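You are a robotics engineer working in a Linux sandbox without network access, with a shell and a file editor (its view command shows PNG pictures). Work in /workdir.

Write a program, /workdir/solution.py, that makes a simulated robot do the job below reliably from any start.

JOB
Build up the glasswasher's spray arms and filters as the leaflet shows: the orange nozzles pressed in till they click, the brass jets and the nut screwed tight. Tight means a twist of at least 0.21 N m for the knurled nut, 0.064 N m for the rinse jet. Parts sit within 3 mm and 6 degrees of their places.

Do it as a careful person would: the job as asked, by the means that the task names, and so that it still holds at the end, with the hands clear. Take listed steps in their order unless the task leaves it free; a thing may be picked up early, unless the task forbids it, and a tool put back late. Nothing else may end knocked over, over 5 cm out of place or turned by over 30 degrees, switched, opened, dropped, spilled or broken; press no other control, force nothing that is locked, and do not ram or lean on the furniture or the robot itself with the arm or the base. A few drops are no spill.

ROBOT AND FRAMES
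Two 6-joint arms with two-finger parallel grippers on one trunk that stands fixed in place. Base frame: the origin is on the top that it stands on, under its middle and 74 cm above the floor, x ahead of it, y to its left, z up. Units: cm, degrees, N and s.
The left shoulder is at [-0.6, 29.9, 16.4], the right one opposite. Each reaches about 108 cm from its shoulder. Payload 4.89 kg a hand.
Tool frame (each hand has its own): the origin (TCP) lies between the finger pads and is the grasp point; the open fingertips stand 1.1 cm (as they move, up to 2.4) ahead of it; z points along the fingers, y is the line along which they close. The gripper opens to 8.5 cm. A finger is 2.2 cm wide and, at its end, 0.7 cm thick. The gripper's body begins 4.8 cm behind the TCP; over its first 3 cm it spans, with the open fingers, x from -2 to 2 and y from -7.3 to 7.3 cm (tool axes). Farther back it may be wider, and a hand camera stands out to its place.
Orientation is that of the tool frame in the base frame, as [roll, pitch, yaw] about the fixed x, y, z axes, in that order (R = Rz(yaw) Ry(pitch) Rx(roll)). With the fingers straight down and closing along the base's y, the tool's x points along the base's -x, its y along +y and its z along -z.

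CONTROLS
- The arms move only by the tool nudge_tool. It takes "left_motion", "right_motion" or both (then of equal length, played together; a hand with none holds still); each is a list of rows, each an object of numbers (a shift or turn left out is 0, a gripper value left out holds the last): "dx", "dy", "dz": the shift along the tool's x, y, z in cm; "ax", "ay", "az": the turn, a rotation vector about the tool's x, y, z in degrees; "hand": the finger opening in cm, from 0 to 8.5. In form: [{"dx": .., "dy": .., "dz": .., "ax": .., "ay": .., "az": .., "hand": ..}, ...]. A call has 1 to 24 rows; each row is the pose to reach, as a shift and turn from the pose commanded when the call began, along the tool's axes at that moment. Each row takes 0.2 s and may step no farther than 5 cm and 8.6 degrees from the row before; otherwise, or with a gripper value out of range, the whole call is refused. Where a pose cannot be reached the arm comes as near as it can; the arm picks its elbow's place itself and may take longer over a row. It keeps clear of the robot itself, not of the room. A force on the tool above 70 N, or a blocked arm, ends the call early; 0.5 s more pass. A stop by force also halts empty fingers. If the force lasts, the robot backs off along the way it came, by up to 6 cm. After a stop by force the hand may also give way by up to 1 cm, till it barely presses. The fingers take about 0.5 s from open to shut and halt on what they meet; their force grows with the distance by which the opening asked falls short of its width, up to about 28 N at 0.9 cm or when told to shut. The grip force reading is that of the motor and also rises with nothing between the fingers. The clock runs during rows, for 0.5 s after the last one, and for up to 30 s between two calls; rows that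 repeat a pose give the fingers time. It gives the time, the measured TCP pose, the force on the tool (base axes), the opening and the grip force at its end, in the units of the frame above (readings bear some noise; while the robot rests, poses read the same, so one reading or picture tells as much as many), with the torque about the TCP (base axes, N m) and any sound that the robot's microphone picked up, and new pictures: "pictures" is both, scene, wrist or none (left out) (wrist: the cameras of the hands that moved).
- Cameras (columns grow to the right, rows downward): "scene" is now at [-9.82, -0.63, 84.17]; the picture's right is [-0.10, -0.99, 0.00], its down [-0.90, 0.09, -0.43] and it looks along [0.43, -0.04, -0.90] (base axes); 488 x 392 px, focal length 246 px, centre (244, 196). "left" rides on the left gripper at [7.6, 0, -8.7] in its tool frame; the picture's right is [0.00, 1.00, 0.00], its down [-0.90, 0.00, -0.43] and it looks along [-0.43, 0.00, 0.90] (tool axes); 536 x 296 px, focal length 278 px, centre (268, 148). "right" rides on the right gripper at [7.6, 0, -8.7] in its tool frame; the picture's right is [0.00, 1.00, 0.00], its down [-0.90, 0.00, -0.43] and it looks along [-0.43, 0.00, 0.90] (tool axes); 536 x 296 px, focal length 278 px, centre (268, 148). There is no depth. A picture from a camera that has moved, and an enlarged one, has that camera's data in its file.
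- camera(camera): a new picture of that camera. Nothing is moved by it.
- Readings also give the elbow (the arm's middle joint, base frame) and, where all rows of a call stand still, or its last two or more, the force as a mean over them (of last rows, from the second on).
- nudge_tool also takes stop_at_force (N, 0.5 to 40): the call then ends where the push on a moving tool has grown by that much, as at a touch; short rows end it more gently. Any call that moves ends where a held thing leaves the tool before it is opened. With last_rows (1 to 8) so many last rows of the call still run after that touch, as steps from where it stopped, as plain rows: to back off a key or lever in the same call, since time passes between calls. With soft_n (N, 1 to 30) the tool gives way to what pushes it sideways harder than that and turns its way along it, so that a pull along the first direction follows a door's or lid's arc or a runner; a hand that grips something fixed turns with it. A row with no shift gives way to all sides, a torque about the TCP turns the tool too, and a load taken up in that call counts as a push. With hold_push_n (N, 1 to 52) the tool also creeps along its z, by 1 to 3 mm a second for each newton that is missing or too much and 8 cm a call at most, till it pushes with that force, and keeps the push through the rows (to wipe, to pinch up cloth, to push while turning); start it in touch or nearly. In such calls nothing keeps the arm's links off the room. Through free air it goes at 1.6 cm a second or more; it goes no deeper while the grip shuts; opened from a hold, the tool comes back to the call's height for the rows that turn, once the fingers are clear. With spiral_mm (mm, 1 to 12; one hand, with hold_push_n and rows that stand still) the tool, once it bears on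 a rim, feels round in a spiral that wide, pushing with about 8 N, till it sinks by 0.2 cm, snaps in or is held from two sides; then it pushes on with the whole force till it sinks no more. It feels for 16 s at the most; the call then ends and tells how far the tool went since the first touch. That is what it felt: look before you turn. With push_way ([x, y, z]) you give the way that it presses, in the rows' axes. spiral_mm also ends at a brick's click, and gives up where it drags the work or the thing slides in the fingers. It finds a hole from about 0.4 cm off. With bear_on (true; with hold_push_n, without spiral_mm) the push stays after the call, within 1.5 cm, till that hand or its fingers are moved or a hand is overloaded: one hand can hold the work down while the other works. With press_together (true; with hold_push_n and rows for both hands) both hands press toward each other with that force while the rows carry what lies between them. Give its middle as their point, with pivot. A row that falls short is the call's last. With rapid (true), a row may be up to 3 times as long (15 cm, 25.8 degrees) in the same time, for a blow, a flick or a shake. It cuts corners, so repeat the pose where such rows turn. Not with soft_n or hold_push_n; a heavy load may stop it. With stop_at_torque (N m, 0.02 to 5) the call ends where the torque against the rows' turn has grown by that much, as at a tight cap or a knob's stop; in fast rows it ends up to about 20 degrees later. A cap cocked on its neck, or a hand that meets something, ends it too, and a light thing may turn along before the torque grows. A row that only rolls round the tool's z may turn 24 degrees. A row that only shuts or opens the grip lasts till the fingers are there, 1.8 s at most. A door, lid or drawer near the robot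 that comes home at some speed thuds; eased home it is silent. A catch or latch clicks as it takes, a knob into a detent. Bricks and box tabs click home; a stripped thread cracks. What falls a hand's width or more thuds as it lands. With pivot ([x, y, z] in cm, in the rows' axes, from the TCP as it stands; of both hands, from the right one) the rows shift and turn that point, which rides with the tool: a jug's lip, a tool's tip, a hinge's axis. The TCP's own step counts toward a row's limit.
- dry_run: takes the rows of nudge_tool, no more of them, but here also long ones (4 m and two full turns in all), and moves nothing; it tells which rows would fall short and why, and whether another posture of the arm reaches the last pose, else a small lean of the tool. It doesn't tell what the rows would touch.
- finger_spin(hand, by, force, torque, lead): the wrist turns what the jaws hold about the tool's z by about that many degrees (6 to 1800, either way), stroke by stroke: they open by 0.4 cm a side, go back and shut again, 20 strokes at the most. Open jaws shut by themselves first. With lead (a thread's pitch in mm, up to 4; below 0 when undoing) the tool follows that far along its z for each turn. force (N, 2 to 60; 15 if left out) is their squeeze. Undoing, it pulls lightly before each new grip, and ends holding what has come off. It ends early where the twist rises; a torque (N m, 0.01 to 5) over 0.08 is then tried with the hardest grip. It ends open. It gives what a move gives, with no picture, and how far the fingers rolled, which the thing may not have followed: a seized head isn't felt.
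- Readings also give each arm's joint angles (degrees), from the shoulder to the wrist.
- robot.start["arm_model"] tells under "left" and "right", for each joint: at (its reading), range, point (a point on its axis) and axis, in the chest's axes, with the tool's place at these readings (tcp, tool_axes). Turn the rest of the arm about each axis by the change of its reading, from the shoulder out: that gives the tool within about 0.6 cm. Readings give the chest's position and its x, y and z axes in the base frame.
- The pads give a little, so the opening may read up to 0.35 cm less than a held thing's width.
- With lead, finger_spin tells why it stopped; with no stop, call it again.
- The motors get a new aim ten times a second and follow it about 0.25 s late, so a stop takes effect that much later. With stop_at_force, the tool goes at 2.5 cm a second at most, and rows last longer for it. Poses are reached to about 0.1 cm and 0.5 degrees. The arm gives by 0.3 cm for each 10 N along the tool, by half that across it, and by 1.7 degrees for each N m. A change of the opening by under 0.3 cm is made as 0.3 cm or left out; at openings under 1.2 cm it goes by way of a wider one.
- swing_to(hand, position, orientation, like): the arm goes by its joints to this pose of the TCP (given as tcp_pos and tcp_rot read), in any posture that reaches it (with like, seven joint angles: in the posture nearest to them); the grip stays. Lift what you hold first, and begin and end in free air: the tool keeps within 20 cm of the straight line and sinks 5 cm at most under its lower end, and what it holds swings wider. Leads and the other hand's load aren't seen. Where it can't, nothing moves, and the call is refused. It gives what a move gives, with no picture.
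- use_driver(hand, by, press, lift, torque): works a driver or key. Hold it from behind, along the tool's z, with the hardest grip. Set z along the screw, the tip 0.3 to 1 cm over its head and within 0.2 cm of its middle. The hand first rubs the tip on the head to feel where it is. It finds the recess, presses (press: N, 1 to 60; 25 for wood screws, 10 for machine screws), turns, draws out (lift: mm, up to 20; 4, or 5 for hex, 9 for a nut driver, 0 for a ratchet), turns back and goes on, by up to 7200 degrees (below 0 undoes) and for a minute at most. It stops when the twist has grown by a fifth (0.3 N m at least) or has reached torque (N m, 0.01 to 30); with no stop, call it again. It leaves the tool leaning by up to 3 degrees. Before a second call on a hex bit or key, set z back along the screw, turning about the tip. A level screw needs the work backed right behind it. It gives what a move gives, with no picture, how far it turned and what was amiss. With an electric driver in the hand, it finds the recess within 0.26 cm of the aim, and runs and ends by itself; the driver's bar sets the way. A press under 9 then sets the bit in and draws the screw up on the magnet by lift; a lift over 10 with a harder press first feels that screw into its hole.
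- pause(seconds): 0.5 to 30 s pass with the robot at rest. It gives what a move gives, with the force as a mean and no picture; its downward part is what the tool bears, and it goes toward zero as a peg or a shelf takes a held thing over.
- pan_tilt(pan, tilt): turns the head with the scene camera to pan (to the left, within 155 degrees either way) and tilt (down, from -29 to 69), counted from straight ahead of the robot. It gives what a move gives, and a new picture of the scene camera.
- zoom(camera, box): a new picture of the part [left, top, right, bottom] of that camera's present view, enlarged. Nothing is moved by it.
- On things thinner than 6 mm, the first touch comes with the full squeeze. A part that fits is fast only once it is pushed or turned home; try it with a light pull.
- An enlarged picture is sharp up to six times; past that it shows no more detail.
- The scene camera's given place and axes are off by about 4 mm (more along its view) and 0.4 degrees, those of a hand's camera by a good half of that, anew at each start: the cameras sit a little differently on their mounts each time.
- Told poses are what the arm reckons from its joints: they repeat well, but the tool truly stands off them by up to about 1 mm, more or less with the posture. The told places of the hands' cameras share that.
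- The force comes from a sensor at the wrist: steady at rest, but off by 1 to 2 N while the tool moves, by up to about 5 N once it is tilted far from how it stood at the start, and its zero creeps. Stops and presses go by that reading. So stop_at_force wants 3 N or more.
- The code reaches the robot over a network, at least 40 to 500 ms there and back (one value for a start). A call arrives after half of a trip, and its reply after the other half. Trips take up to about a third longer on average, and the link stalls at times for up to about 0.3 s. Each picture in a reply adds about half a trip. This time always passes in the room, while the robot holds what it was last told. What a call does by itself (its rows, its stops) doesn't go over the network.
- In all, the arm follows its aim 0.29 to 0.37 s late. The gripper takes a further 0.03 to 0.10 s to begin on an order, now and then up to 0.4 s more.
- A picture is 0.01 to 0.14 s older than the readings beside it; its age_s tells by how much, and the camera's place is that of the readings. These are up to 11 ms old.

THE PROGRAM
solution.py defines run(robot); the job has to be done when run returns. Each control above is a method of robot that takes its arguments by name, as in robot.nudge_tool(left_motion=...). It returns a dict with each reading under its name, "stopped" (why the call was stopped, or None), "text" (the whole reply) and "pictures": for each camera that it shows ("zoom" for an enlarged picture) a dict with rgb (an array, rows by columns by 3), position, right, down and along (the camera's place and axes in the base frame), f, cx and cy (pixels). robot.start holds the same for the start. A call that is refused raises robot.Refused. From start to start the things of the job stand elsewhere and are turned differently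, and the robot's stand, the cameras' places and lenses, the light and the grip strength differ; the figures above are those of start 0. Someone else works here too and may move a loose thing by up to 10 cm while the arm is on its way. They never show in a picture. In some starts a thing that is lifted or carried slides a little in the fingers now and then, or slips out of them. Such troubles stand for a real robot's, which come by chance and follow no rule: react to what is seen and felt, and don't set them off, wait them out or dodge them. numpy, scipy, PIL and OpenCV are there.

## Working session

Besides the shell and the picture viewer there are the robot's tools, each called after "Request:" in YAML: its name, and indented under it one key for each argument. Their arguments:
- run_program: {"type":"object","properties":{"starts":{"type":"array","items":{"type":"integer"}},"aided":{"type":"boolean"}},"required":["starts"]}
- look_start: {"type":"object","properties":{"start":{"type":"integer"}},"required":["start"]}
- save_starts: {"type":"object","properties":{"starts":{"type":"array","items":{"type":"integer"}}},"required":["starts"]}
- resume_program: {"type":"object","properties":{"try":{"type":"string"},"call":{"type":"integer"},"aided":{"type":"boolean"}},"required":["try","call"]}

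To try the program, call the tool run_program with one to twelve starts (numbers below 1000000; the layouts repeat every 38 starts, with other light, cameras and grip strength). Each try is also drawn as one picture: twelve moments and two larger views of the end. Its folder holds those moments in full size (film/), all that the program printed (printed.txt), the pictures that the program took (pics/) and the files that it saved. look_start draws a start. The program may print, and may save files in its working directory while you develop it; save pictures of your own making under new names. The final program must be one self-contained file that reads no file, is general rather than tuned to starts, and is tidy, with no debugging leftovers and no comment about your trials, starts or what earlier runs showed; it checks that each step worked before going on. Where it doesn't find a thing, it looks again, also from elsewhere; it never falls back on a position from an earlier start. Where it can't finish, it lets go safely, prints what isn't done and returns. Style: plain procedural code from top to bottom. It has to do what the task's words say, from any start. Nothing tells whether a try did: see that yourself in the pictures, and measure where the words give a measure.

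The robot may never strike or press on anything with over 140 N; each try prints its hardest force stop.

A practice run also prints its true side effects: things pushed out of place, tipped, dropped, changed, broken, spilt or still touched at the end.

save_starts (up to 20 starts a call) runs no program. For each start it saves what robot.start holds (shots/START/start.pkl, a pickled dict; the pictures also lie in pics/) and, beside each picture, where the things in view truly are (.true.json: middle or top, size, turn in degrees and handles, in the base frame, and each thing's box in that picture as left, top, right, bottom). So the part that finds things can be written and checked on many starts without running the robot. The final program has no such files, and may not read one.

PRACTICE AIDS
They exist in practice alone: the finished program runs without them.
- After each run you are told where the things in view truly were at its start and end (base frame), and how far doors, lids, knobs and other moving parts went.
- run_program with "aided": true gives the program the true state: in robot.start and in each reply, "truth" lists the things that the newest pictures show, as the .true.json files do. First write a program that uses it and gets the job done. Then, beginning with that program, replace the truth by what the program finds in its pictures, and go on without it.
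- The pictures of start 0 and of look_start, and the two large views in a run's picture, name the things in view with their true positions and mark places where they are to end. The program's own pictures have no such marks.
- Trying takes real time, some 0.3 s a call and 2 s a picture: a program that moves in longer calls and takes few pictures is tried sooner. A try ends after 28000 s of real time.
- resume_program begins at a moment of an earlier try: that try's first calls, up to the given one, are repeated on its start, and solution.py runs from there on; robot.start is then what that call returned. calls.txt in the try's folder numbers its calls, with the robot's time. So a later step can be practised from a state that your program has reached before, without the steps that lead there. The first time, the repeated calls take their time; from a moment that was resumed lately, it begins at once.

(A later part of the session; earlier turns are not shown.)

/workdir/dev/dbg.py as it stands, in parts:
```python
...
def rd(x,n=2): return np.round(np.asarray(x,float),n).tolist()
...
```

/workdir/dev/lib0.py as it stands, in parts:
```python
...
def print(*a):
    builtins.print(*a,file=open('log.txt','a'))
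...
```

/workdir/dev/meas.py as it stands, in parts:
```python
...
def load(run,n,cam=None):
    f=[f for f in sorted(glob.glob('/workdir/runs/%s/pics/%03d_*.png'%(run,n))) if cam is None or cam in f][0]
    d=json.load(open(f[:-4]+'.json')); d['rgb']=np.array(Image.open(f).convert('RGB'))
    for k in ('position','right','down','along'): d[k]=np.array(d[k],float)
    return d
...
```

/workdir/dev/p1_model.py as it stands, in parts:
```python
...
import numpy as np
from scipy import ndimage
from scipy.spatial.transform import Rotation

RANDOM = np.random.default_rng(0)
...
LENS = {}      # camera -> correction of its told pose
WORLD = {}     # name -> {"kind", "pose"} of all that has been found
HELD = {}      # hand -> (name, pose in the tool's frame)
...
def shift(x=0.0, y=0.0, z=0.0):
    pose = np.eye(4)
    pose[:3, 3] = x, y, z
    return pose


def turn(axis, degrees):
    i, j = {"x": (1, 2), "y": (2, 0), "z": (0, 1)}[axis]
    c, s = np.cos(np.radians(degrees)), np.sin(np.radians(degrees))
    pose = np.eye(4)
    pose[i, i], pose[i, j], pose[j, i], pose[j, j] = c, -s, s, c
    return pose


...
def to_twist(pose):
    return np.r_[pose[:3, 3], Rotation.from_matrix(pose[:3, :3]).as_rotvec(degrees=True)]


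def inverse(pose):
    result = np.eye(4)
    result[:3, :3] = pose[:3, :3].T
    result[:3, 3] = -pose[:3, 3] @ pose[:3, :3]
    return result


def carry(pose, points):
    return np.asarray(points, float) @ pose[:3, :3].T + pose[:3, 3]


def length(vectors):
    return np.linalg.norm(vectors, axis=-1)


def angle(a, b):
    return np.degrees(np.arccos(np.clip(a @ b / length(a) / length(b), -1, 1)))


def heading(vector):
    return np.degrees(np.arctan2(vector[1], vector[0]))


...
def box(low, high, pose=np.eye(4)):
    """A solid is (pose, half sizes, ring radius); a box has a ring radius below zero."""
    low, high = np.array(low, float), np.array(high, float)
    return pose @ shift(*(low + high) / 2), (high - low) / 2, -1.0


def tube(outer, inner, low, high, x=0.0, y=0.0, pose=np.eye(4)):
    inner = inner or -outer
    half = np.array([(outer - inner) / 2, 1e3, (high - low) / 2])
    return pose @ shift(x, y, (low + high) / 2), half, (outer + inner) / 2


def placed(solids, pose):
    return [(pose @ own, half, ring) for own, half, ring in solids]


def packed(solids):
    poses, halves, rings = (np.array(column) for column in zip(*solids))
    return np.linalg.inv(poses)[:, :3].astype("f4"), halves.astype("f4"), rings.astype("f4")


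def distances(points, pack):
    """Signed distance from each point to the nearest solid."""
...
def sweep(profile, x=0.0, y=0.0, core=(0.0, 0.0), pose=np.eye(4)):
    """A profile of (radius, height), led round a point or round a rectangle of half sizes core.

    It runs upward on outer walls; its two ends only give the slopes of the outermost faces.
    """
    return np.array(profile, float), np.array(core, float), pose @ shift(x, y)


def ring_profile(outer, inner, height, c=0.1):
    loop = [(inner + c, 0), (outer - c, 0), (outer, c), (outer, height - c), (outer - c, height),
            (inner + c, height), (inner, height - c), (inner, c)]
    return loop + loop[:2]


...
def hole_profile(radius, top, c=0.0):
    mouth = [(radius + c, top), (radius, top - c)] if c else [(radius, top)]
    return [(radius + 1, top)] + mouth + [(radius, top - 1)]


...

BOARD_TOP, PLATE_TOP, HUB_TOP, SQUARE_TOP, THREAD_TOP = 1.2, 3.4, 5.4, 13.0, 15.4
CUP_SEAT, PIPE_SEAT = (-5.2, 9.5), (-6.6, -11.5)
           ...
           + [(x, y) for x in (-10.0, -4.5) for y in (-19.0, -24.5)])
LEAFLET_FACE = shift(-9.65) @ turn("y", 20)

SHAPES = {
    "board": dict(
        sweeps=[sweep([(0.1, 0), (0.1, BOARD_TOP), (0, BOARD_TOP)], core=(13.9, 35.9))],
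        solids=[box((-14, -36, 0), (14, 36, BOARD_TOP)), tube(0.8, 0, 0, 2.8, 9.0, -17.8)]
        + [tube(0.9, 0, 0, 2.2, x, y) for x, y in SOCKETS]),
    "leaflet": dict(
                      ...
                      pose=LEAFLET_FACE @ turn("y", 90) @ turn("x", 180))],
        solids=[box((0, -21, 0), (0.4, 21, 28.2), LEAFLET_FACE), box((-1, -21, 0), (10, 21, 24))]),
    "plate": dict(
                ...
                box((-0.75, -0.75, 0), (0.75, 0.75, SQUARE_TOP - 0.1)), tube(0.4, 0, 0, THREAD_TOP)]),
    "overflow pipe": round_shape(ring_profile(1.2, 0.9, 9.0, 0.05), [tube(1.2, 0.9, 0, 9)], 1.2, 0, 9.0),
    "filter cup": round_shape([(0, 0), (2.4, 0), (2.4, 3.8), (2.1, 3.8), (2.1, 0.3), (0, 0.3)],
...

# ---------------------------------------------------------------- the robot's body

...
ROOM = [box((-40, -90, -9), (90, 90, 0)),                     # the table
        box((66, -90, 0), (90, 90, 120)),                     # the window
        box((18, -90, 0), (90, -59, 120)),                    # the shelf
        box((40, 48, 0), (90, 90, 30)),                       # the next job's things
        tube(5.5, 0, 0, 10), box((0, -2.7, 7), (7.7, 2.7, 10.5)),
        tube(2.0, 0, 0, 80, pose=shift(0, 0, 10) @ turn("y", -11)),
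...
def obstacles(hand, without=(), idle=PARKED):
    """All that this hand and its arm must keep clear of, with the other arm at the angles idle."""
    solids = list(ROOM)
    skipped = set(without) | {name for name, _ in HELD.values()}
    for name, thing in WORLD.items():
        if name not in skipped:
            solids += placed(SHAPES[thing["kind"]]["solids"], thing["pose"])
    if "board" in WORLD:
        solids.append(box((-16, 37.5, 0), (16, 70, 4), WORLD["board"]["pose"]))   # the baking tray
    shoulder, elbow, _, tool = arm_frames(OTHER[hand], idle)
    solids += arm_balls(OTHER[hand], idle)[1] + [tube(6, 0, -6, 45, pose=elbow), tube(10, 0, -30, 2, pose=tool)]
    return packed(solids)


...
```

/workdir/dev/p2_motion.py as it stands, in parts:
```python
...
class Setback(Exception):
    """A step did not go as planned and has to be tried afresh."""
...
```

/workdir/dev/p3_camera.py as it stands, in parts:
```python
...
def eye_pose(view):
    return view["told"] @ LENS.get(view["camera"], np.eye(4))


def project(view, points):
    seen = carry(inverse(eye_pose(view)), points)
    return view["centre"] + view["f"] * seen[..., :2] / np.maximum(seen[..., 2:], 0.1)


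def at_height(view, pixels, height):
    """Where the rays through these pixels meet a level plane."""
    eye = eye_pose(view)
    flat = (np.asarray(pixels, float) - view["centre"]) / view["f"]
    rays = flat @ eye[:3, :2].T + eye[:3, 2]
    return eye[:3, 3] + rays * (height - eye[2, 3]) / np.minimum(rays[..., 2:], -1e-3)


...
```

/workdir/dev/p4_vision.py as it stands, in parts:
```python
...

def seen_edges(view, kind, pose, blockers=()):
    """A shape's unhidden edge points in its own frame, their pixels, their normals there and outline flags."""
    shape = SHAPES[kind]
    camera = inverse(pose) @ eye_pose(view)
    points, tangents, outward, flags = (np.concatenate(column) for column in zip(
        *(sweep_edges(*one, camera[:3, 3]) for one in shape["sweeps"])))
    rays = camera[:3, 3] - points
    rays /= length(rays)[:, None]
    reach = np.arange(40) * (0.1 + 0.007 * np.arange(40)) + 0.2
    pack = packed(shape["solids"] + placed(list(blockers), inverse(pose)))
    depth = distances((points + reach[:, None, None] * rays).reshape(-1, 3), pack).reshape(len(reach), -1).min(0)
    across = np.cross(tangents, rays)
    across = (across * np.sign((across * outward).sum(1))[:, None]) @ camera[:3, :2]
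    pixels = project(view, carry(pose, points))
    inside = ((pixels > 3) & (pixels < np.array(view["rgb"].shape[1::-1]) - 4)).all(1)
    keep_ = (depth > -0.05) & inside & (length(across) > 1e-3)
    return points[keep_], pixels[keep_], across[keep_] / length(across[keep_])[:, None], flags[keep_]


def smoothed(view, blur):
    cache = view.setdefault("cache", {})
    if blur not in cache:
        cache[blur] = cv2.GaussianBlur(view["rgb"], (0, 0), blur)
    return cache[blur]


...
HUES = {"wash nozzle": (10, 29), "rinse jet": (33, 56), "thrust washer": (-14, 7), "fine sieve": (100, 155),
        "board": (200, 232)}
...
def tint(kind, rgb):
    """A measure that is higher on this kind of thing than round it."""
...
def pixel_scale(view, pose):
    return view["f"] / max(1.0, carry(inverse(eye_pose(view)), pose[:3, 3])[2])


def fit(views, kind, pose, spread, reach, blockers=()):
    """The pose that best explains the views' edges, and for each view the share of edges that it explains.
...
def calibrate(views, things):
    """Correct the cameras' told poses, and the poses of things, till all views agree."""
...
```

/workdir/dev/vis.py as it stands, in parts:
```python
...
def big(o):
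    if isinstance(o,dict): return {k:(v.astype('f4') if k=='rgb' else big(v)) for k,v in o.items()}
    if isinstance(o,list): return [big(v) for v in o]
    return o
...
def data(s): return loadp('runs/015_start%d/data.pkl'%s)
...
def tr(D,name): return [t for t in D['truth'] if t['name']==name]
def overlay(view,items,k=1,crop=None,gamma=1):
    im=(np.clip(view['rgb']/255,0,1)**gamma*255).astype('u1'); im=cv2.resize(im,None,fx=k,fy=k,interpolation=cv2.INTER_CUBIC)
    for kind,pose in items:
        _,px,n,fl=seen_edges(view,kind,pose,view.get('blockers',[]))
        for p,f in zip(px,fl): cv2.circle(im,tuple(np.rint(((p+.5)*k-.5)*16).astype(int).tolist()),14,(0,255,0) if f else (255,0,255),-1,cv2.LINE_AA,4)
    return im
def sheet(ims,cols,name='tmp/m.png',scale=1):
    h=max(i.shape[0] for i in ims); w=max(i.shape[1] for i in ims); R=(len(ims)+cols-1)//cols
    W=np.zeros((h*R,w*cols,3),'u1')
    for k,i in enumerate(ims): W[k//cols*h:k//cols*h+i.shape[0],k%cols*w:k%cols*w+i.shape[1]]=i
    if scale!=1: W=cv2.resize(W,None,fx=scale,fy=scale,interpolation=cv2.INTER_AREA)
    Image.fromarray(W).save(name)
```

View /workdir/tmp/m.png

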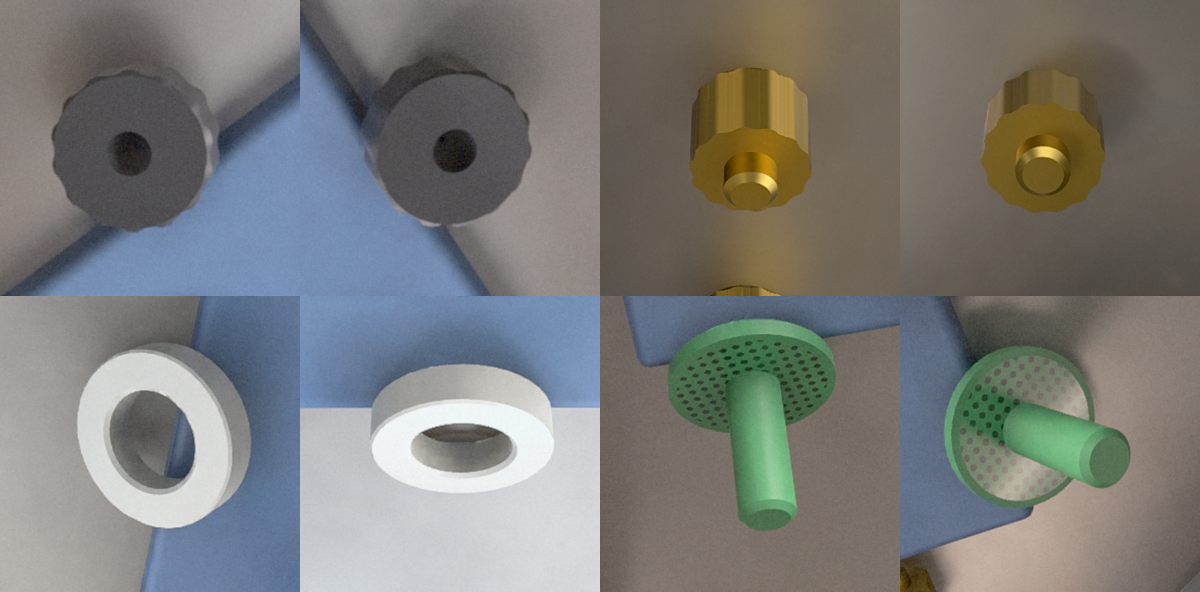

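```bash
cd /workdir && python3 - <<'E'
p='/workdir/dev/p1_model.py'; s=open(p).read()
a=s.index('def ring_profile'); b=s.index('BOARD_TOP, PLATE_TOP')
s=s[:a]+'''def hole_profile(radius, top):
    return [(radius + 1, top), (radius, top), (radius, top - 1)]


def round_shape(profile, tubes):
    """A turned part, from its visible profile and its tubes (outer, inner, low, high)."""
    tubes = np.array(tubes, float)
    return dict(sweeps=[sweep(profile)], solids=[tube(*one) for one in tubes], tubes=tubes,
                radius=tubes[:, 0].max(), low=tubes[:, 2].min(), high=tubes[:, 3].max())


def ring_shape(outer, inner, height, c=0.05, d=0.1):
    loop = [(inner + d, 0), (outer - c, 0), (outer, c), (outer, height - c), (outer - c, height),
            (inner + d, height), (inner, height - d), (inner, d)]
    return round_shape(loop + loop[:2], [(outer, inner, 0, height)])


def plug_shape(head, c, peg, depth, d):
    profile = [(0, -depth), (peg - d, -depth), (peg, d - depth), (peg, 0), (head, 0), (head, 1.4 - c),
               (head - c, 1.4), (0, 1.4)]
    return round_shape(profile, [(head, 0, 0, 1.4), (peg, 0, -depth, 0)])


def arm_shape(half_width, thick, hub, hub_half, corner, holes, bore):
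    sweeps = [sweep([(0, 0), (1.0, 0), (1.0, thick), (0, thick)], core=(11.0, half_width - 1.0)),
              sweep([(corner, thick - 1), (corner, hub), (0, hub)], core=(hub_half - corner, half_width - corner)),
              sweep(hole_profile(0.02, hub), core=(0.78, 0.78))]
    sweeps += [sweep(hole_profile(bore, thick), x) for x in holes]
    solids = [box((-12, -half_width, 0), (12, half_width, thick)),
              box((-hub_half, -half_width, 0), (hub_half, half_width, hub))]
    return dict(sweeps=sweeps, solids=solids, radius=half_width, low=0.0, high=hub, holes=holes, thick=thick)


'''+s[b:]
a=s.index('    "overflow pipe"'); b=s.index('# ---------------------------------------------------------------- the robot')
s=s[:a]+'''    "overflow pipe": ring_shape(1.2, 0.86, 9.0, 0.12, 0.01),
    "filter cup": round_shape([(0, 0), (2.15, 0), (2.4, 0.25), (2.4, 3.8), (2.19, 3.8), (2.035, 3.65), (2.035, 1)],
                              [(2.4, 2.035, 0, 3.8), (2.4, 0, 0, 0.3)]),
    "fine sieve": round_shape([(0, 0), (1.75, 0), (2.0, 0.25), (2.0, 0.6), (0.65, 0.6), (0.65, 4.05), (0.5, 4.2),
                               (0, 4.2)], [(2.0, 0, 0, 0.6), (0.65, 0, 0, 4.2)]),
    "bearing ring": ring_shape(2.1, 1.165, 1.0),
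    "wash arm": arm_shape(1.5, 1.6, 2.4, 1.88, 0.6, (-10.7, -7.6, -4.5, 4.5, 7.6, 10.7), 0.5),
    "wash nozzle": plug_shape(0.8, 0.18, 0.5, 0.9, 0.13),
    "spacer sleeve": ring_shape(1.645, 1.17, 2.2),
    "rinse arm": arm_shape(1.2, 1.4, 2.0, 1.7, 0.4, (-10.5, -5.8, 5.8, 10.5), 0.39),
    "thrust washer": ring_shape(1.4, 0.44, 1.0),
    "knurled nut": round_shape([(0, 0.63), (1.56, 0.63), (1.56, 1.82), (1.48, 1.9), (0.425, 1.9), (0.425, 1)],
                               [(1.56, 0.425, 0.63, 1.9), (1.1, 0.425, 0, 0.63)]),
    "rinse jet": plug_shape(0.87, 0.12, 0.38, 0.5, 0.1),
}


'''+s[b:]
s=s.replace("solids=[box((0, -21, 0), (0.4, 21, 28.2), LEAFLET_FACE), box((-1, -21, 0), (10, 21, 24))]","solids=[box((0, -21, 0), (9, 21, 28.2), LEAFLET_FACE), box((-1, -21, 0), (10, 21, 24))]")
open(p,'w').write(s)
E
cat > dev/p5_find.py <<'E'


# ---------------------------------------------------------------- finding things

def middle_of(kind):
    shape = SHAPES[kind]
    return np.array([0, 0, (shape["low"] + shape["high"]) / 2 if "low" in shape else HUB_TOP])


def place_of(thing):
    return carry(thing["pose"], middle_of(thing["kind"]))


def lean_of(pose):
    return angle(pose[:3, 2], np.array([0, 0, 1.0]))


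def floor_at(points):
    """The height of the table, the board or the plate under points."""
    points = np.asarray(points, float)
    heights = np.zeros(points.shape[:-1])
    for name, half, top in (("board", (14, 36), BOARD_TOP), ("plate", (9, 14), PLATE_TOP)):
        if name in WORLD:
            over = (np.abs(carry(inverse(WORLD[name]["pose"]), points)[..., :2]) < half).all(-1)
            heights = np.where(over, WORLD[name]["pose"][2, 3] + top, heights)
    return heights


def resting(kind, yaw, lean):
    """A part's pose at rest on the plane z = 0, with its middle over the origin."""
    pose = turn("z", yaw) @ turn("y", lean) @ shift(*-middle_of(kind))
    if "tubes" not in SHAPES[kind]:
        return shift(z=middle_of(kind)[2]) @ pose
    corners = [(outer, 0, z) for outer, _, low, high in SHAPES[kind]["tubes"] for z in (low, high)]
    return shift(z=-carry(pose, corners)[:, 2].min()) @ pose


def ways_to_rest(kind, toppled):
    """The headings and leans in which a part is looked for."""
    if "tubes" not in SHAPES[kind]:
        return [(yaw, 0) for yaw in np.arange(0, 360 if kind == "plate" else 180, 2.5)]
    lying = [(yaw, 109 if kind == "fine sieve" else 90) for yaw in range(0, 360, 18)]
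    if kind in ("wash nozzle", "rinse jet"):
        return [(0, 0), (0, 180)] + lying
    leaning = [(yaw, lean) for lean in (20, 42) for yaw in range(0, 360, 45)] * (kind != "overflow pipe")
    return [(0, 0)] + leaning + (lying + [(0, 180)]) * toppled


def rescaled(view, factor):
    rgb = cv2.resize(smoothed(view, max(0.3, 0.4 / factor)), None, fx=factor, fy=factor)
    return dict(view, rgb=rgb, f=view["f"] * factor, centre=(view["centre"] + 0.5) * factor - 0.5, cache={})


def direction_maps(view, kind):
    """How much each pixel looks like an inner edge, or like the outline, for 16 directions of its normal."""
    image = smoothed(view, 0.8)
    level = cv2.blur(image.mean(2), (7, 7)) + 30
    slopes = [cv2.Sobel(image, -1, *order) / 4 for order in ((1, 0), (0, 1))]
    shade = cv2.GaussianBlur(tint(kind, image).astype("f4"), (0, 0), 0.6)
    falls = [cv2.Sobel(shade, -1, *order) / -4 for order in ((1, 0), (0, 1))]
    directions = [(float(np.cos(a)), float(np.sin(a))) for a in np.arange(16) * np.pi / 8]
    contrast = [length(c * slopes[0] + s * slopes[1]) / level for c, s in directions[:8]]
    edges = [one / (one + 0.15) for one in contrast]
    inner = [cv2.GaussianBlur(edges[i] - 0.7 * edges[i - 4], (0, 0), 0.8) for i in range(8)] * 2
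    fall = [c * falls[0] + s * falls[1] for c, s in directions]
    outer = [one + cv2.GaussianBlur(0.5 * f / (np.abs(f) + 0.2), (0, 0), 0.8) for one, f in zip(inner, fall)]
    return np.array([0.6 * one for one in inner] + outer, "f4")


def likely_pixels(view, kind, scale):
    """Where the middle of this kind of thing may be, by colour or by darkness."""
    image = smoothed(view, 0.8)
    if kind in HUES:
        return cv2.GaussianBlur(tint(kind, image), (0, 0), 0.6 * scale) > 0.15
    square = np.ones((int(6 * scale),) * 2, "u1")
    if kind == "bearing ring":
        ratio = (cv2.morphologyEx(image.min(2), cv2.MORPH_OPEN, square) + 5) / (image.min(2) + 5)
        return cv2.GaussianBlur(ratio, (0, 0), scale) < 0.93
    ratio = (image.max(2) + 5) / (cv2.morphologyEx(image.max(2), cv2.MORPH_CLOSE, square) + 5)
    if kind == "overflow pipe":
        return ratio > 0
    return cv2.GaussianBlur(ratio, (0, 0), (0.3 if "arm" in kind else 0.8) * scale) < 0.8


def in_sight(view, points):
    """Which points lie on the table with nothing big between them and the camera."""
    solids = ROOM[1:] + view.get("blockers", [])
    if "leaflet" in WORLD:
        solids = solids + placed(SHAPES["leaflet"]["solids"], WORLD["leaflet"]["pose"])
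    if "board" in WORLD:
        solids = solids + placed([TRAY], WORLD["board"]["pose"])
    rays = eye_pose(view)[:3, 3] - points
    rays /= length(rays)[:, None]
    pack = packed(solids)
    return np.all([distances(points + reach * rays, pack) > -0.9 for reach in (0, 2, 5, 8, 11, 15)], 0)


def candidates(view, kind, count, near=None, toppled=False):
    """The poses at which a kind's edges match a picture best; near is (point, radius) to search only there."""
    reference = np.array([33.0, 0, 0]) if near is None else near[0]
    scale = 14 if kind in ("wash nozzle", "rinse jet") else 10 if "tubes" in SHAPES[kind] else 6
    view = rescaled(view, scale / pixel_scale(view, shift(*reference)))
    rows, columns = np.nonzero(likely_pixels(view, kind, scale)[::2, ::2])
    pixels = np.c_[columns, rows] * 2
    rise = middle_of(kind)[2] - SHAPES[kind].get("low", 0)
    points = at_height(view, pixels, BOARD_TOP + rise)
    floors = floor_at(points)
    points = at_height(view, pixels, floors[:, None] + rise)
    allowed = np.ones(len(points), bool) if near is None else length((points - near[0])[:, :2]) < near[1]
    allowed[allowed] = in_sight(view, points[allowed])
    pixels, points, floors = pixels[allowed], points[allowed], floors[allowed]
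    maps = np.pad(direction_maps(view, kind), ((0, 0), (120, 120), (120, 120)))
    cells = (points[:, :2] - reference[:2]) // 14 @ (1, 100) if near is None else np.zeros(len(points))
    found = []
    for cell in np.unique(cells):
        own = np.flatnonzero(cells == cell)
        centre = points[own].mean(0)
        for yaw, lean in ways_to_rest(kind, toppled):
            rest = resting(kind, yaw, lean)
            lift = carry(rest, middle_of(kind))[2]
            pose = shift(*centre[:2], floors[own].mean()) @ rest
            _, edge, normals, flags = seen_edges(dict(view, blockers=[]), kind, pose, anywhere=True)
            few = slice(None, None, len(edge) // 70 + 1)
            offsets = np.rint(edge - project(view, carry(pose, middle_of(kind))))[few].astype(int).clip(-119, 119) + 120
            layers = np.rint(np.arctan2(normals[:, 1], normals[:, 0]) * 8 / np.pi).astype(int) % 16 + 16 * flags
            scores = maps[layers[few], pixels[own, 1:] + offsets[:, 1], pixels[own, :1] + offsets[:, 0]].mean(1)
            for _ in range(3):
                best = own[scores.argmax()]
                spot = at_height(view, pixels[best], floors[best] + lift)
                found.append((scores.max(), shift(*spot[:2], floors[best]) @ rest))
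                scores[length(pixels[own] - pixels[best]) < scale] = -1
    chosen = []
    for score, pose in sorted(found, key=lambda pair: -pair[0]):
        same = [other for other in chosen
                if length((carry(pose, middle_of(kind)) - carry(other, middle_of(kind)))[:2]) < 1]
        if score > 0.05 and len(chosen) < count and len(same) < 3 and all(
                angle(pose[:3, 2], other[:3, 2]) > 30 for other in same):
            chosen.append(pose)
    return chosen


def freedom(kind, sideways, upward, lean):
    """The spread of a part's twist: turned parts have no turn of their own."""
    if "tubes" in SHAPES[kind]:
        return [sideways, sideways, max(sideways, upward), lean, lean, 0]
    return [sideways, sideways, upward, lean / 10, lean / 10, 2 * sideways + 0.5]


def find_board(view):
    blue = (cv2.GaussianBlur(tint("board", smoothed(view, 2)), (0, 0), 2) > 0.3).astype("u1")
    joined = cv2.morphologyEx(blue, cv2.MORPH_CLOSE, np.ones((1, 71), "u1"))
    _, labels, stats, _ = cv2.connectedComponentsWithStats(joined)
    if len(stats) < 2:
        raise Setback("the parts board is not to be seen")
    rows, columns = np.nonzero((labels == 1 + stats[1:, 4].argmax())[::3, ::3])
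    (x, y), _, yaw = cv2.minAreaRect(at_height(view, np.c_[columns, rows] * 3, BOARD_TOP)[:, :2].astype("f4"))
    pose, _ = fit([view], "board", shift(x, y) @ turn("z", (yaw + 45) % 90 - 45), [1, 1, 0.3, 0.3, 0.3, 1], 2)
    WORLD["board"] = dict(kind="board", pose=pose)


def find_leaflet(view):
    guesses = [WORLD["board"]["pose"] @ shift(x, y) for x in (22, 26, 30) for y in range(-15, 16, 3)]
    fits = [fit([view], "leaflet", guess, [1.5, 1.5, 0, 0, 0, 3], 3) for guess in guesses]
    WORLD["leaflet"] = dict(kind="leaflet", pose=max(fits, key=lambda pair: pair[1][0])[0])


def sightings(view, kind, count, near=None, toppled=False):
    """Candidates fitted to the picture, as (match, pose), the best first."""
    fits = [fit([view], kind, pose, freedom(kind, 0.2, 0.2, 6), 0.5)
            for pose in candidates(view, kind, count, near, toppled)]
    return sorted(((match[0], pose) for pose, match in fits), key=lambda pair: -pair[0])
E
python3 - <<'E'
p='/workdir/dev/p1_model.py'; s=open(p).read()
s=s.replace('''solids.append(box((-16, 37.5, 0), (16, 70, 4), WORLD["board"]["pose"]))   # the baking tray''','''solids += placed([TRAY], WORLD["board"]["pose"])''')
s=s.replace('''LEAFLET_FACE = ''','''TRAY = box((-15, 38, 0), (14, 70, 3))     # beside the board, with tarts on it
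LEAFLET_FACE = ''')
open(p,'w').write(s)
p='/workdir/dev/p4_vision.py'; s=open(p).read()
s=s.replace("def seen_edges(view, kind, pose, blockers=()):","def seen_edges(view, kind, pose, blockers=(), anywhere=False):").replace("(depth > -0.05) & inside &","(depth > -0.05) & (inside | anywhere) &").replace("keep_","shown")
open(p,'w').write(s)
E
cat > tmp/b.py <<'E'
exec(open('/workdir/dev/vis.py').read())
for s in map(int,sys.argv[1:]):
    D=data(s); v=D['scene']; WORLD.clear(); LENS.clear(); t0=time.time()
    find_board(v); find_leaflet(v); t1=time.time()
    S=sightings(v,'plate',3); WORLD['plate']=dict(kind='plate',pose=S[0][1]); t2=time.time()
    print(s,'board',rd(to_twist(WORLD['board']['pose']),1),'leaf',rd(to_twist(WORLD['leaflet']['pose'])[[0,1,5]],1),tr(D,'spray arm leaflet')[0]['centre'][:2],'plate',rd([x[0] for x in S]),rd(to_twist(S[0][1]),1),rd([t1-t0,t2-t1],1))
    t=tr(D,'sump plate')[0]['centre']; WORLD['plate']['pose']=shift(t[0],t[1],1.2)
    calibrate([v],[(WORLD['plate'],[.03]*6),(WORLD['board'],[1,1,.03,.03,.03,1])]); print('   lens',rd(to_twist(LENS['scene'])),rd(to_twist(WORLD['board']['pose'])))
    items=[(k,w['pose']) for k,w in WORLD.items()]
    for k in list(SHAPES)[3:]:
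        t0=time.time(); T=tr(D,k); S=sightings(v,k,22 if k in('wash nozzle','rinse jet') else 8); out=[]; seen=[]
        for m,p in S:
            c=carry(p,middle_of(k))
            if any(length((c-o)[:2])<1.2 for o in seen): continue
            seen.append(c); e=min([(length((c-t['centre'])[:2]),t['tilt']) for t in T])
            out.append('%.2f%s'%(m,'X(%.0f,%.0f)'%tuple(c[:2]) if e[0]>1.2 else '/%.1f'%e[0]+('' if abs(e[1]-lean_of(p))<12 else '!%d>%d'%(e[1],lean_of(p)))))
            if e[0]<1.2: items.append((k,p))
        print('   ',k,len(T),' '.join(out[:len(T)+2]),'%.0fs'%(time.time()-t0))
    Image.fromarray(overlay(v,items)).save('tmp/o%d.png'%s)
E
export OMP_NUM_THREADS=1 OPENBLAS_NUM_THREADS=1; python3 tmp/b.py 0 > tmp/1.txt 2>&1 & python3 tmp/b.py 7 > tmp/2.txt 2>&1; wait; cat tmp/1.txt tmp/2.txt
```

```text
0 board [30.4, 0.5, -0.8, 0.1, 0.4, -0.5] leaf [56.9, 0.3, -0.4] [56.4, 1.0] plate [0.86, 0.86, 0.23] [30.8, 2.0, 0.6, 0.3, 0.1, -0.7] [0.5, 13.2]
   lens [-0.23, -0.16, -0.03, 0.14, -0.15, -0.57] [30.88, 1.0, -0.82, 0.08, 0.39, 0.08]
    overflow pipe 1 0.89/0.6 0.52X(36,29) 0.51X(33,-34) 1s
    filter cup 1 0.80/0.1 0.60X(21,43) 0.59X(30,2) 1s
    fine sieve 1 0.93/0.1 0.74X(24,-38) 0.57X(26,-39) 0s
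    bearing ring 1 0.95/0.5 0.63X(45,11) 0.59X(29,20) 2s
    wash arm 1 0.93/0.3 0.51X(25,20) 0.40X(16,18) 8s
    wash nozzle 6 0.93/0.3 0.92/0.1 0.89/0.1 0.87/0.3!180>1 0.86/0.1 0.75/0.1 1s
    spacer sleeve 1 0.89/0.1 0.56X(21,-38) 0.56X(52,-29) 1s
    rinse arm 1 0.91/0.5 0.51X(38,20) 0.46X(28,20) 7s
    thrust washer 1 0.98/0.1 0.63X(52,-29) 1s
    knurled nut 1 0.89/0.4 0.73X(37,-38) 0.68X(35,-36) 1s
    rinse jet 3 0.94X(11,-14) 0.92/0.4 0.92/0.3 0.88/0.1 0.59X(24,-24) 1s
7 board [31.2, -4.3, -0.9, -0.1, 0.1, 0.5] leaf [55.7, -10.7, 0.3] [56.4, -1.4] plate [0.89, 0.51, 0.4] [33.9, -4.2, 0.4, -0.1, 0.1, 0.6] [0.4, 11.7]
   lens [-0.0, 0.13, -0.37, -0.04, -0.11, 0.21] [30.95, -4.07, -0.92, -0.07, 0.09, 0.24]
    overflow pipe 1 0.85/0.6 0.63X(34,-41) 0.60X(50,12) 1s
    filter cup 1 0.91/0.8 0.74X(32,-4) 0.70X(30,46) 1s
    fine sieve 1 0.95/0.1 0.62X(45,-32) 0.57X(44,-31) 0s
    bearing ring 1 0.97/0.2 0.72X(34,-38) 0.63X(31,16) 2s
    wash arm 1 0.98/0.4 0.50X(16,16) 0.49X(49,17) 7s
    wash nozzle 6 0.94/0.4 0.92/0.5 0.91/0.2 0.90/0.2 0.89/0.6 0.87/0.2!114>96 0.80X(40,37) 0.75X(40,48) 2s
    spacer sleeve 1 0.89/0.2 0.67X(36,-40) 0.62X(56,-40) 1s
    rinse arm 1 0.89/0.4 0.57X(31,17) 0.55X(41,17) 6s
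    thrust washer 1 0.98/0.2 0.60X(55,-40) 0s
    knurled nut 1 0.87X(39,-45) 0.86/0.1 0.77X(56,-40) 1s
    rinse jet 4 0.95/0.1 0.94/0.2 0.94/0.1 0.90/0.2 0.77X(56,12) 0.64X(16,2) 1s
```

```bash
cd /workdir && python3 - <<'E'
p='/workdir/dev/p1_model.py'; s=open(p).read()
s=s.replace("TRAY = box((-15, 38, 0), (14, 70, 3))","TRAY = box((-15, 38, -3), (14, 70, 3))")
s=s.replace("box((0, -21, 0), (9, 21, 28.2), LEAFLET_FACE), box((-1, -21, 0), (10, 21, 24))","box((0, -21, -3), (9, 21, 28.2), LEAFLET_FACE), box((-1, -21, -3), (10, 21, 24))")
s=s.replace("sweep([(0.1, 0), (0.1, BOARD_TOP), (0, BOARD_TOP)], core=(13.9, 35.9))","sweep([(0, 0.15), (0.1, 0.15), (0.1, BOARD_TOP - 0.2), (0, BOARD_TOP - 0.2)], core=(13.9, 35.9))")
s=s.replace("from scipy import ndimage\n","from scipy import ndimage\nfrom scipy.optimize import linear_sum_assignment\n")
open(p,'w').write(s)
p='/workdir/dev/p5_find.py'; s=open(p).read()
s=s.replace("[1, 1, 0.3, 0.3, 0.3, 1], 2)","[1, 1, 0.3, 0, 0, 1], 2)\n    pose[2, 3] = 0")
s=s.replace("// 14 @ (1, 100)","// (14 if scale > 6 else 22) @ (1, 100)")
s+='''

def assign(view, wanted, toppled=False):
    """Find the wanted things in a picture, none of them where a known thing is, and note them."""
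    taken = [place_of(thing) for name, thing in WORLD.items() if name not in wanted and name in PARTS]
    spots, best = [], {}
    for kind in sorted({PARTS[name] for name in wanted}):
        many = list(PARTS.values()).count(kind)
        for match, pose in sightings(view, kind, 5 + 3 * many, toppled=toppled):
            place = carry(pose, middle_of(kind))
            if match > 0.68 and not any(length((place - other)[:2]) < 1.1 for other in taken):
                if not any(length((place - spot)[:2]) < 1.3 for spot in spots):
                    spots.append(place)
                best.setdefault((kind, np.argmin([length((place - spot)[:2]) for spot in spots])), (match, pose))
    matches = np.array([[best.get((PARTS[name], i), (0,))[0] for i in range(len(spots))] for name in wanted])
    for name in wanted:
        WORLD.pop(name, None)
    for row, column in zip(*linear_sum_assignment(matches ** 3, maximize=True)):
        if matches[row, column]:
            WORLD[wanted[row]] = dict(kind=PARTS[wanted[row]], pose=best[PARTS[wanted[row]], column][1],
                                      match=matches[row, column])


def neighbours(name, point, within=10):
    """The solids of the other things near a point."""
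    solids = [solid for other, thing in WORLD.items() if other != name and thing["kind"] != "leaflet"
              and other not in [held for held, _ in HELD.values()]
              for solid in placed(SHAPES[thing["kind"]]["solids"], thing["pose"])] + ROOM[4:6]
    return [solid for solid in solids if distances(point[None], packed([solid]))[0] < within]


def measure(views, name):
    """A part's pose from close pictures, and the share of its edges that the worse of them shows."""
    thing = WORLD[name]
    kind, place = thing["kind"], place_of(thing)
    guesses = [thing["pose"]] + [pose for view in views for pose in candidates(view, kind, 3, (place, 1.3), True)]
    blockers = [solid for solid in neighbours(name, place) if solid[1][0] > 2 or solid[1][2] > 1.5]
    fits = [fit(views, kind, guess, freedom(kind, 0.35, 0.5, 8), 0.9) for guess in guesses]
    pose, _ = max(fits, key=lambda pair: sum(pair[1]))
    pose, matches = fit(views, kind, pose, freedom(kind, 0.1, 0.1, 3), 0.25)
    return pose, min(matches)
'''
s=s.replace('''def middle_of(kind):''','''PARTS = {kind: kind for kind in ("overflow pipe", "filter cup", "fine sieve", "bearing ring", "wash arm",
                                 "spacer sleeve", "rinse arm", "thrust washer", "knurled nut")}
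PARTS.update({"wash nozzle %d" % (i + 1): "wash nozzle" for i in range(6)})
PARTS.update({"rinse jet %d" % (i + 1): "rinse jet" for i in range(4)})


def middle_of(kind):''')
open(p,'w').write(s)
E
cat > tmp/b.py <<'E'
exec(open('/workdir/dev/vis.py').read())
for s in map(int,sys.argv[1:]):
    D=data(s); v=D['scene']; WORLD.clear(); LENS.clear(); t0=time.time()
    find_board(v); find_leaflet(v)
    S=sightings(v,'plate',3,(WORLD['board']['pose'][:3,3],20)); WORLD['plate']=dict(kind='plate',pose=S[0][1]); WORLD['plate']['pose'][2,3]=1.2
    WORLD['plate']['pose']=shift(*S[0][1][:3,3])@turn('z',heading(S[0][1][:3,0]))
    for vv in D['calib'][:1]: WORLD['plate']['pose']=fit(D['calib'][:5],'plate',WORLD['plate']['pose'],[.6,.6,0,0,0,1],1.5)[0]
    calibrate(D['calib'],[(WORLD['plate'],[.5,.5,.03,.03,.03,1])])
    calibrate([v],[(WORLD['plate'],[.01]*6),(WORLD['board'],[1,1,.03,.03,.03,1])]); find_leaflet(v)
    print(s,'board',rd(to_twist(WORLD['board']['pose'])[[0,1,2,5]]),'leaf',rd(to_twist(WORLD['leaflet']['pose'])[[0,1,5]],1),tr(D,'spray arm leaflet')[0]['centre'][:2],'plate',rd(to_twist(WORLD['plate']['pose'])[[0,1,5]]),'%.0fs'%(time.time()-t0))
    assign(v,list(PARTS)); out=[]; E=[]
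    for n,k in PARTS.items():
        if n not in WORLD: out.append(n+' MISSING'); continue
        c=place_of(WORLD[n]); P=[p for p in D['parts'] if p['kind']==k and length((c-p['truth']['centre'])[:2])<1.3]
        if not P: out.append('%s ?(%.0f,%.0f) %.2f'%(n,c[0],c[1],WORLD[n]['match'])); continue
        if len(P[0]['views'])<2: continue
        t=P[0]['truth']; pose,m=measure(P[0]['views'],n); e=carry(pose,middle_of(k))-t['centre']; dl=lean_of(pose)-t['tilt']; E.append([*np.abs(e),abs(dl),m,WORLD[n]['match']])
        if np.abs(e).max()>.16 or abs(dl)>2.5 or m<.65: out.append('%s e%s lean %.0f/%d m%.2f'%(n,rd(e),lean_of(pose),t['tilt'],m))
    print('    med',rd(np.median(E,0)),'minmatch',rd(np.min(E,0)[4:]),'%.0fs'%(time.time()-t0),'; '.join(out))
    Image.fromarray(overlay(v,[(w['kind'],w['pose']) for w in WORLD.values()])).save('tmp/o%d.png'%s)
E
export OMP_NUM_THREADS=1 OPENBLAS_NUM_THREADS=1; python3 tmp/b.py 0 3 5 6 7 > tmp/1.txt 2>&1 & python3 tmp/b.py 8 11 13 16 17 > tmp/2.txt 2>&1; wait; cat tmp/1.txt tmp/2.txt
```

```text
0 board [30.52, 1.05, -0.01, -0.04] leaf [56.8, 1.1, 0.1] [56.4, 1.0] plate [30.89, 2.53, -0.24] 3s
    med [0.02, 0.04, 0.03, 0.27, 0.89, 0.9] minmatch [0.83, 0.76] 31s spacer sleeve e[-0.0, 0.05, 0.04] lean 180/0 m0.91; rinse jet 1 ?(11,-14) 0.94
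3 board [30.61, 1.05, -0.01, 0.24] leaf [54.9, 10.7, 0.4] [56.4, 1.0] plate [33.37, 1.05, 0.19] 3s
    med [0.08, 0.04, 0.04, 0.36, 0.91, 0.93] minmatch [0.83, 0.86] 28s bearing ring e[0.08, -0.02, 0.04] lean 180/0 m0.92
5 board [30.63, 1.09, -0.0, 0.38] leaf [55.0, -6.5, -0.0] [56.1, 2.7] plate [33.4, 1.07, 0.01] 3s
    med [0.06, 0.05, 0.03, 0.27, 0.91, 0.93] minmatch [0.81, 0.82] 28s bearing ring e[0.04, -0.0, 0.06] lean 180/0 m0.94; wash arm e[0.09, 0.19, -0.03] lean 0/0 m0.96; spacer sleeve e[0.14, 0.06, 0.03] lean 180/0 m0.91; rinse jet 1 ?(12,-13) 0.95
6 board [30.52, 6.11, -0.01, -0.08] leaf [56.7, 6.1, -0.0] [56.4, 6.0] plate [33.26, 6.03, -0.21] 3s
    med [0.02, 0.03, 0.05, 0.27, 0.88, 0.92] minmatch [0.45, 0.83] 26s wash nozzle 1 e[-0.09, 0.18, -0.17] lean 89/90 m0.45; wash nozzle 3 e[-0.14, 0.01, 0.08] lean 87/90 m0.66; wash nozzle 4 e[-0.18, 0.11, 0.09] lean 89/90 m0.56; wash nozzle 5 ?(42,-57) 0.78; rinse jet 2 e[-0.15, 0.08, 0.01] lean 0/0 m0.53
7 board [30.54, -4.06, -0.01, 0.19] leaf [54.8, 8.1, 0.5] [56.4, -1.4] plate [33.27, -4.0, -0.08] 3s
    med [0.04, 0.03, 0.04, 0.24, 0.9, 0.92] minmatch [0.78, 0.85] 24s filter cup e[-0.04, -0.03, 0.3] lean 178/0 m0.78; spacer sleeve e[-0.08, 0.01, 0.0] lean 180/0 m0.89; rinse jet 2 ?(15,-11) 0.94
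8 board [30.65, -8.65, -0.0, 0.18] leaf [56.7, 1.3, -0.3] [56.2, 1.2] plate [33.33, 1.02, 0.19] 3s
    med [0.04, 0.03, 0.02, 0.3, 0.89, 0.93] minmatch [0.73, 0.86] 30s spacer sleeve e[0.04, -0.03, 0.03] lean 180/0 m0.87; rinse arm MISSING
11 board [30.52, 1.04, -0.01, 0.22] leaf [56.7, 4.2, 1.2] [56.3, 4.1] plate [33.28, 1.06, -0.15] 3s
    med [0.03, 0.04, 0.03, 0.41, 0.89, 0.92] minmatch [0.69, 0.82] 30s bearing ring e[0.03, 0.03, 0.11] lean 180/0 m0.69; spacer sleeve e[0.01, 0.03, 0.04] lean 180/0 m0.89; rinse jet 4 e[0.02, 0.02, -0.39] lean 0/180 m0.72
13 board [30.57, 0.96, 0.01, 0.14] leaf [54.9, 16.2, 0.3] [56.2, 6.9] plate [33.36, 0.97, 0.07] 3s
    med [0.04, 0.06, 0.06, 0.26, 0.88, 0.92] minmatch [0.38, 0.71] 28s wash nozzle 2 e[0.14, -0.05, 0.05] lean 90/90 m0.43; wash nozzle 3 e[0.02, -0.03, -0.05] lean 90/90 m0.64; wash nozzle 5 e[0.2, -0.13, 0.02] lean 90/90 m0.49; rinse jet 1 e[0.11, -0.1, 0.02] lean 1/0 m0.49; rinse jet 2 e[0.19, -0.11, -0.06] lean 2/0 m0.55; rinse jet 3 e[-0.04, 0.18, -0.24] lean 16/90 m0.38
16 board [30.55, -7.53, -0.0, 0.08] leaf [56.7, 0.2, -0.1] [56.3, 0.2] plate [33.31, 1.02, 0.07] 3s
    med [0.02, 0.03, 0.04, 0.44, 0.92, 0.92] minmatch [0.08, 0.81] 27s overflow pipe e[0.03, 0.05, 0.06] lean 180/0 m0.92; spacer sleeve e[-0.01, 0.03, 0.05] lean 180/0 m0.89; knurled nut MISSING; wash nozzle 5 e[-0.03, -0.02, 0.03] lean 88/90 m0.08
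17 board [30.59, 6.11, -0.01, -0.03] leaf [54.9, 14.9, 0.2] [56.4, 6.0] plate [33.34, 6.06, 0.04] 3s
    med [0.03, 0.05, 0.04, 0.3, 0.93, 0.92] minmatch [0.83, 0.84] 27s overflow pipe e[0.03, 0.04, 0.01] lean 180/0 m0.88; knurled nut e[0.08, 0.03, 0.52] lean 174/0 m0.84
```

```bash
cd /workdir && cat > tmp/c.py <<'E'
exec(open('/workdir/dev/vis.py').read())
ALL=pickle.load(open('tmp/parts.pkl','rb')); ims=[]
for a in ALL:
    if min(a['q'])<.5 and a['kind'] in('wash nozzle','rinse jet'):
        LENS.update(a['lens']); V=big(a['views']); print(a['s'],a['t']['centre'],rd(a['q']),[(v['camera'],rd(v['told'][:3,3],1)) for v in V])
        for v in V: ims.append(overlay(v,[(a['kind'],a['pose'])],1,gamma=.8)[30:-30,130:-130])
sheet(ims,6)
a=np.vstack([cv2.resize(cv2.imread('tmp/o%d.png'%s),(1100,480)) for s in (6,8)]); b=cv2.imread('tmp/m.png'); W=np.zeros((len(a)+len(b),max(1100,b.shape[1]),3),'u1'); W[:len(b),:b.shape[1]]=b; W[len(b):,:1100]=a; cv2.imwrite('tmp/m.png',W)
E
python3 tmp/c.py; grep -i -B1 -A1 setback runs/015_*/log.txt
```

```text
6 [13.4, 6.6, 0.8] [0.33, 0.66] [('left', [9.3, 13.7, 18.1]), ('left', [7.0, 1.5, 18.0])]
11 [14.9, 11.3, 0.8] [0.48, 0.83] [('left', [8.6, 16.5, 17.9]), ('left', [21.0, 16.5, 18.0])]
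13 [11.4, 11.8, 1.0] [0.85, 0.46] [('left', [7.4, 18.8, 18.1]), ('left', [5.2, 6.5, 18.1])]
13 [14.2, 5.4, 1.0] [0.93, 0.46] [('left', [10.2, 12.4, 18.2]), ('left', [8.1, 0.2, 18.2])]
13 [17.2, 2.1, 2.0] [0.45, 0.87] [('left', [13.2, 9.2, 19.2]), ('left', [11.1, -3.2, 19.2])]
13 [12.5, -27.8, 0.8] [0.44, 0.92] [('left', [11.1, -19.4, 18.1]), ('left', [20.8, -27.5, 18.1])]
16 [17.2, 16.1, 2.0] [0.46, 0.42] [('left', [10.9, 21.3, 19.1]), ('left', [13.1, 9.0, 19.1])]
16 [21.4, -32.5, 2.0] [0.93, 0.08] [('left', [17.3, -25.5, 19.2]), ('left', [29.0, -29.8, 19.1])]
17 [15.0, -5.8, 0.8] [0.39, 0.71] [('right', [8.9, -0.7, 17.9]), ('right', [11.0, -12.8, 17.9])]
17 [10.2, -15.4, 0.8] [0.43, 0.68] [('right', [4.0, -10.2, 18.0]), ('right', [6.2, -22.4, 18.0])]
17 [21.1, 22.7, 2.0] [0.5, 0.42] [('left', [13.4, 25.6, 19.2]), ('left', [19.7, 14.7, 19.2])]
runs/015_start11/log.txt-[264] rinse jet 19 left 3.68
runs/015_start11/log.txt:[268] SETBACK the left arm fell short
runs/015_start11/log.txt-[268] bearing ring 4 left 1.51
--
runs/015_start7/log.txt-[264] wash nozzle 17 left 3.11
runs/015_start7/log.txt:[266] SETBACK the left arm fell short
runs/015_start7/log.txt-[266] wash nozzle 16 left 0.84
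```

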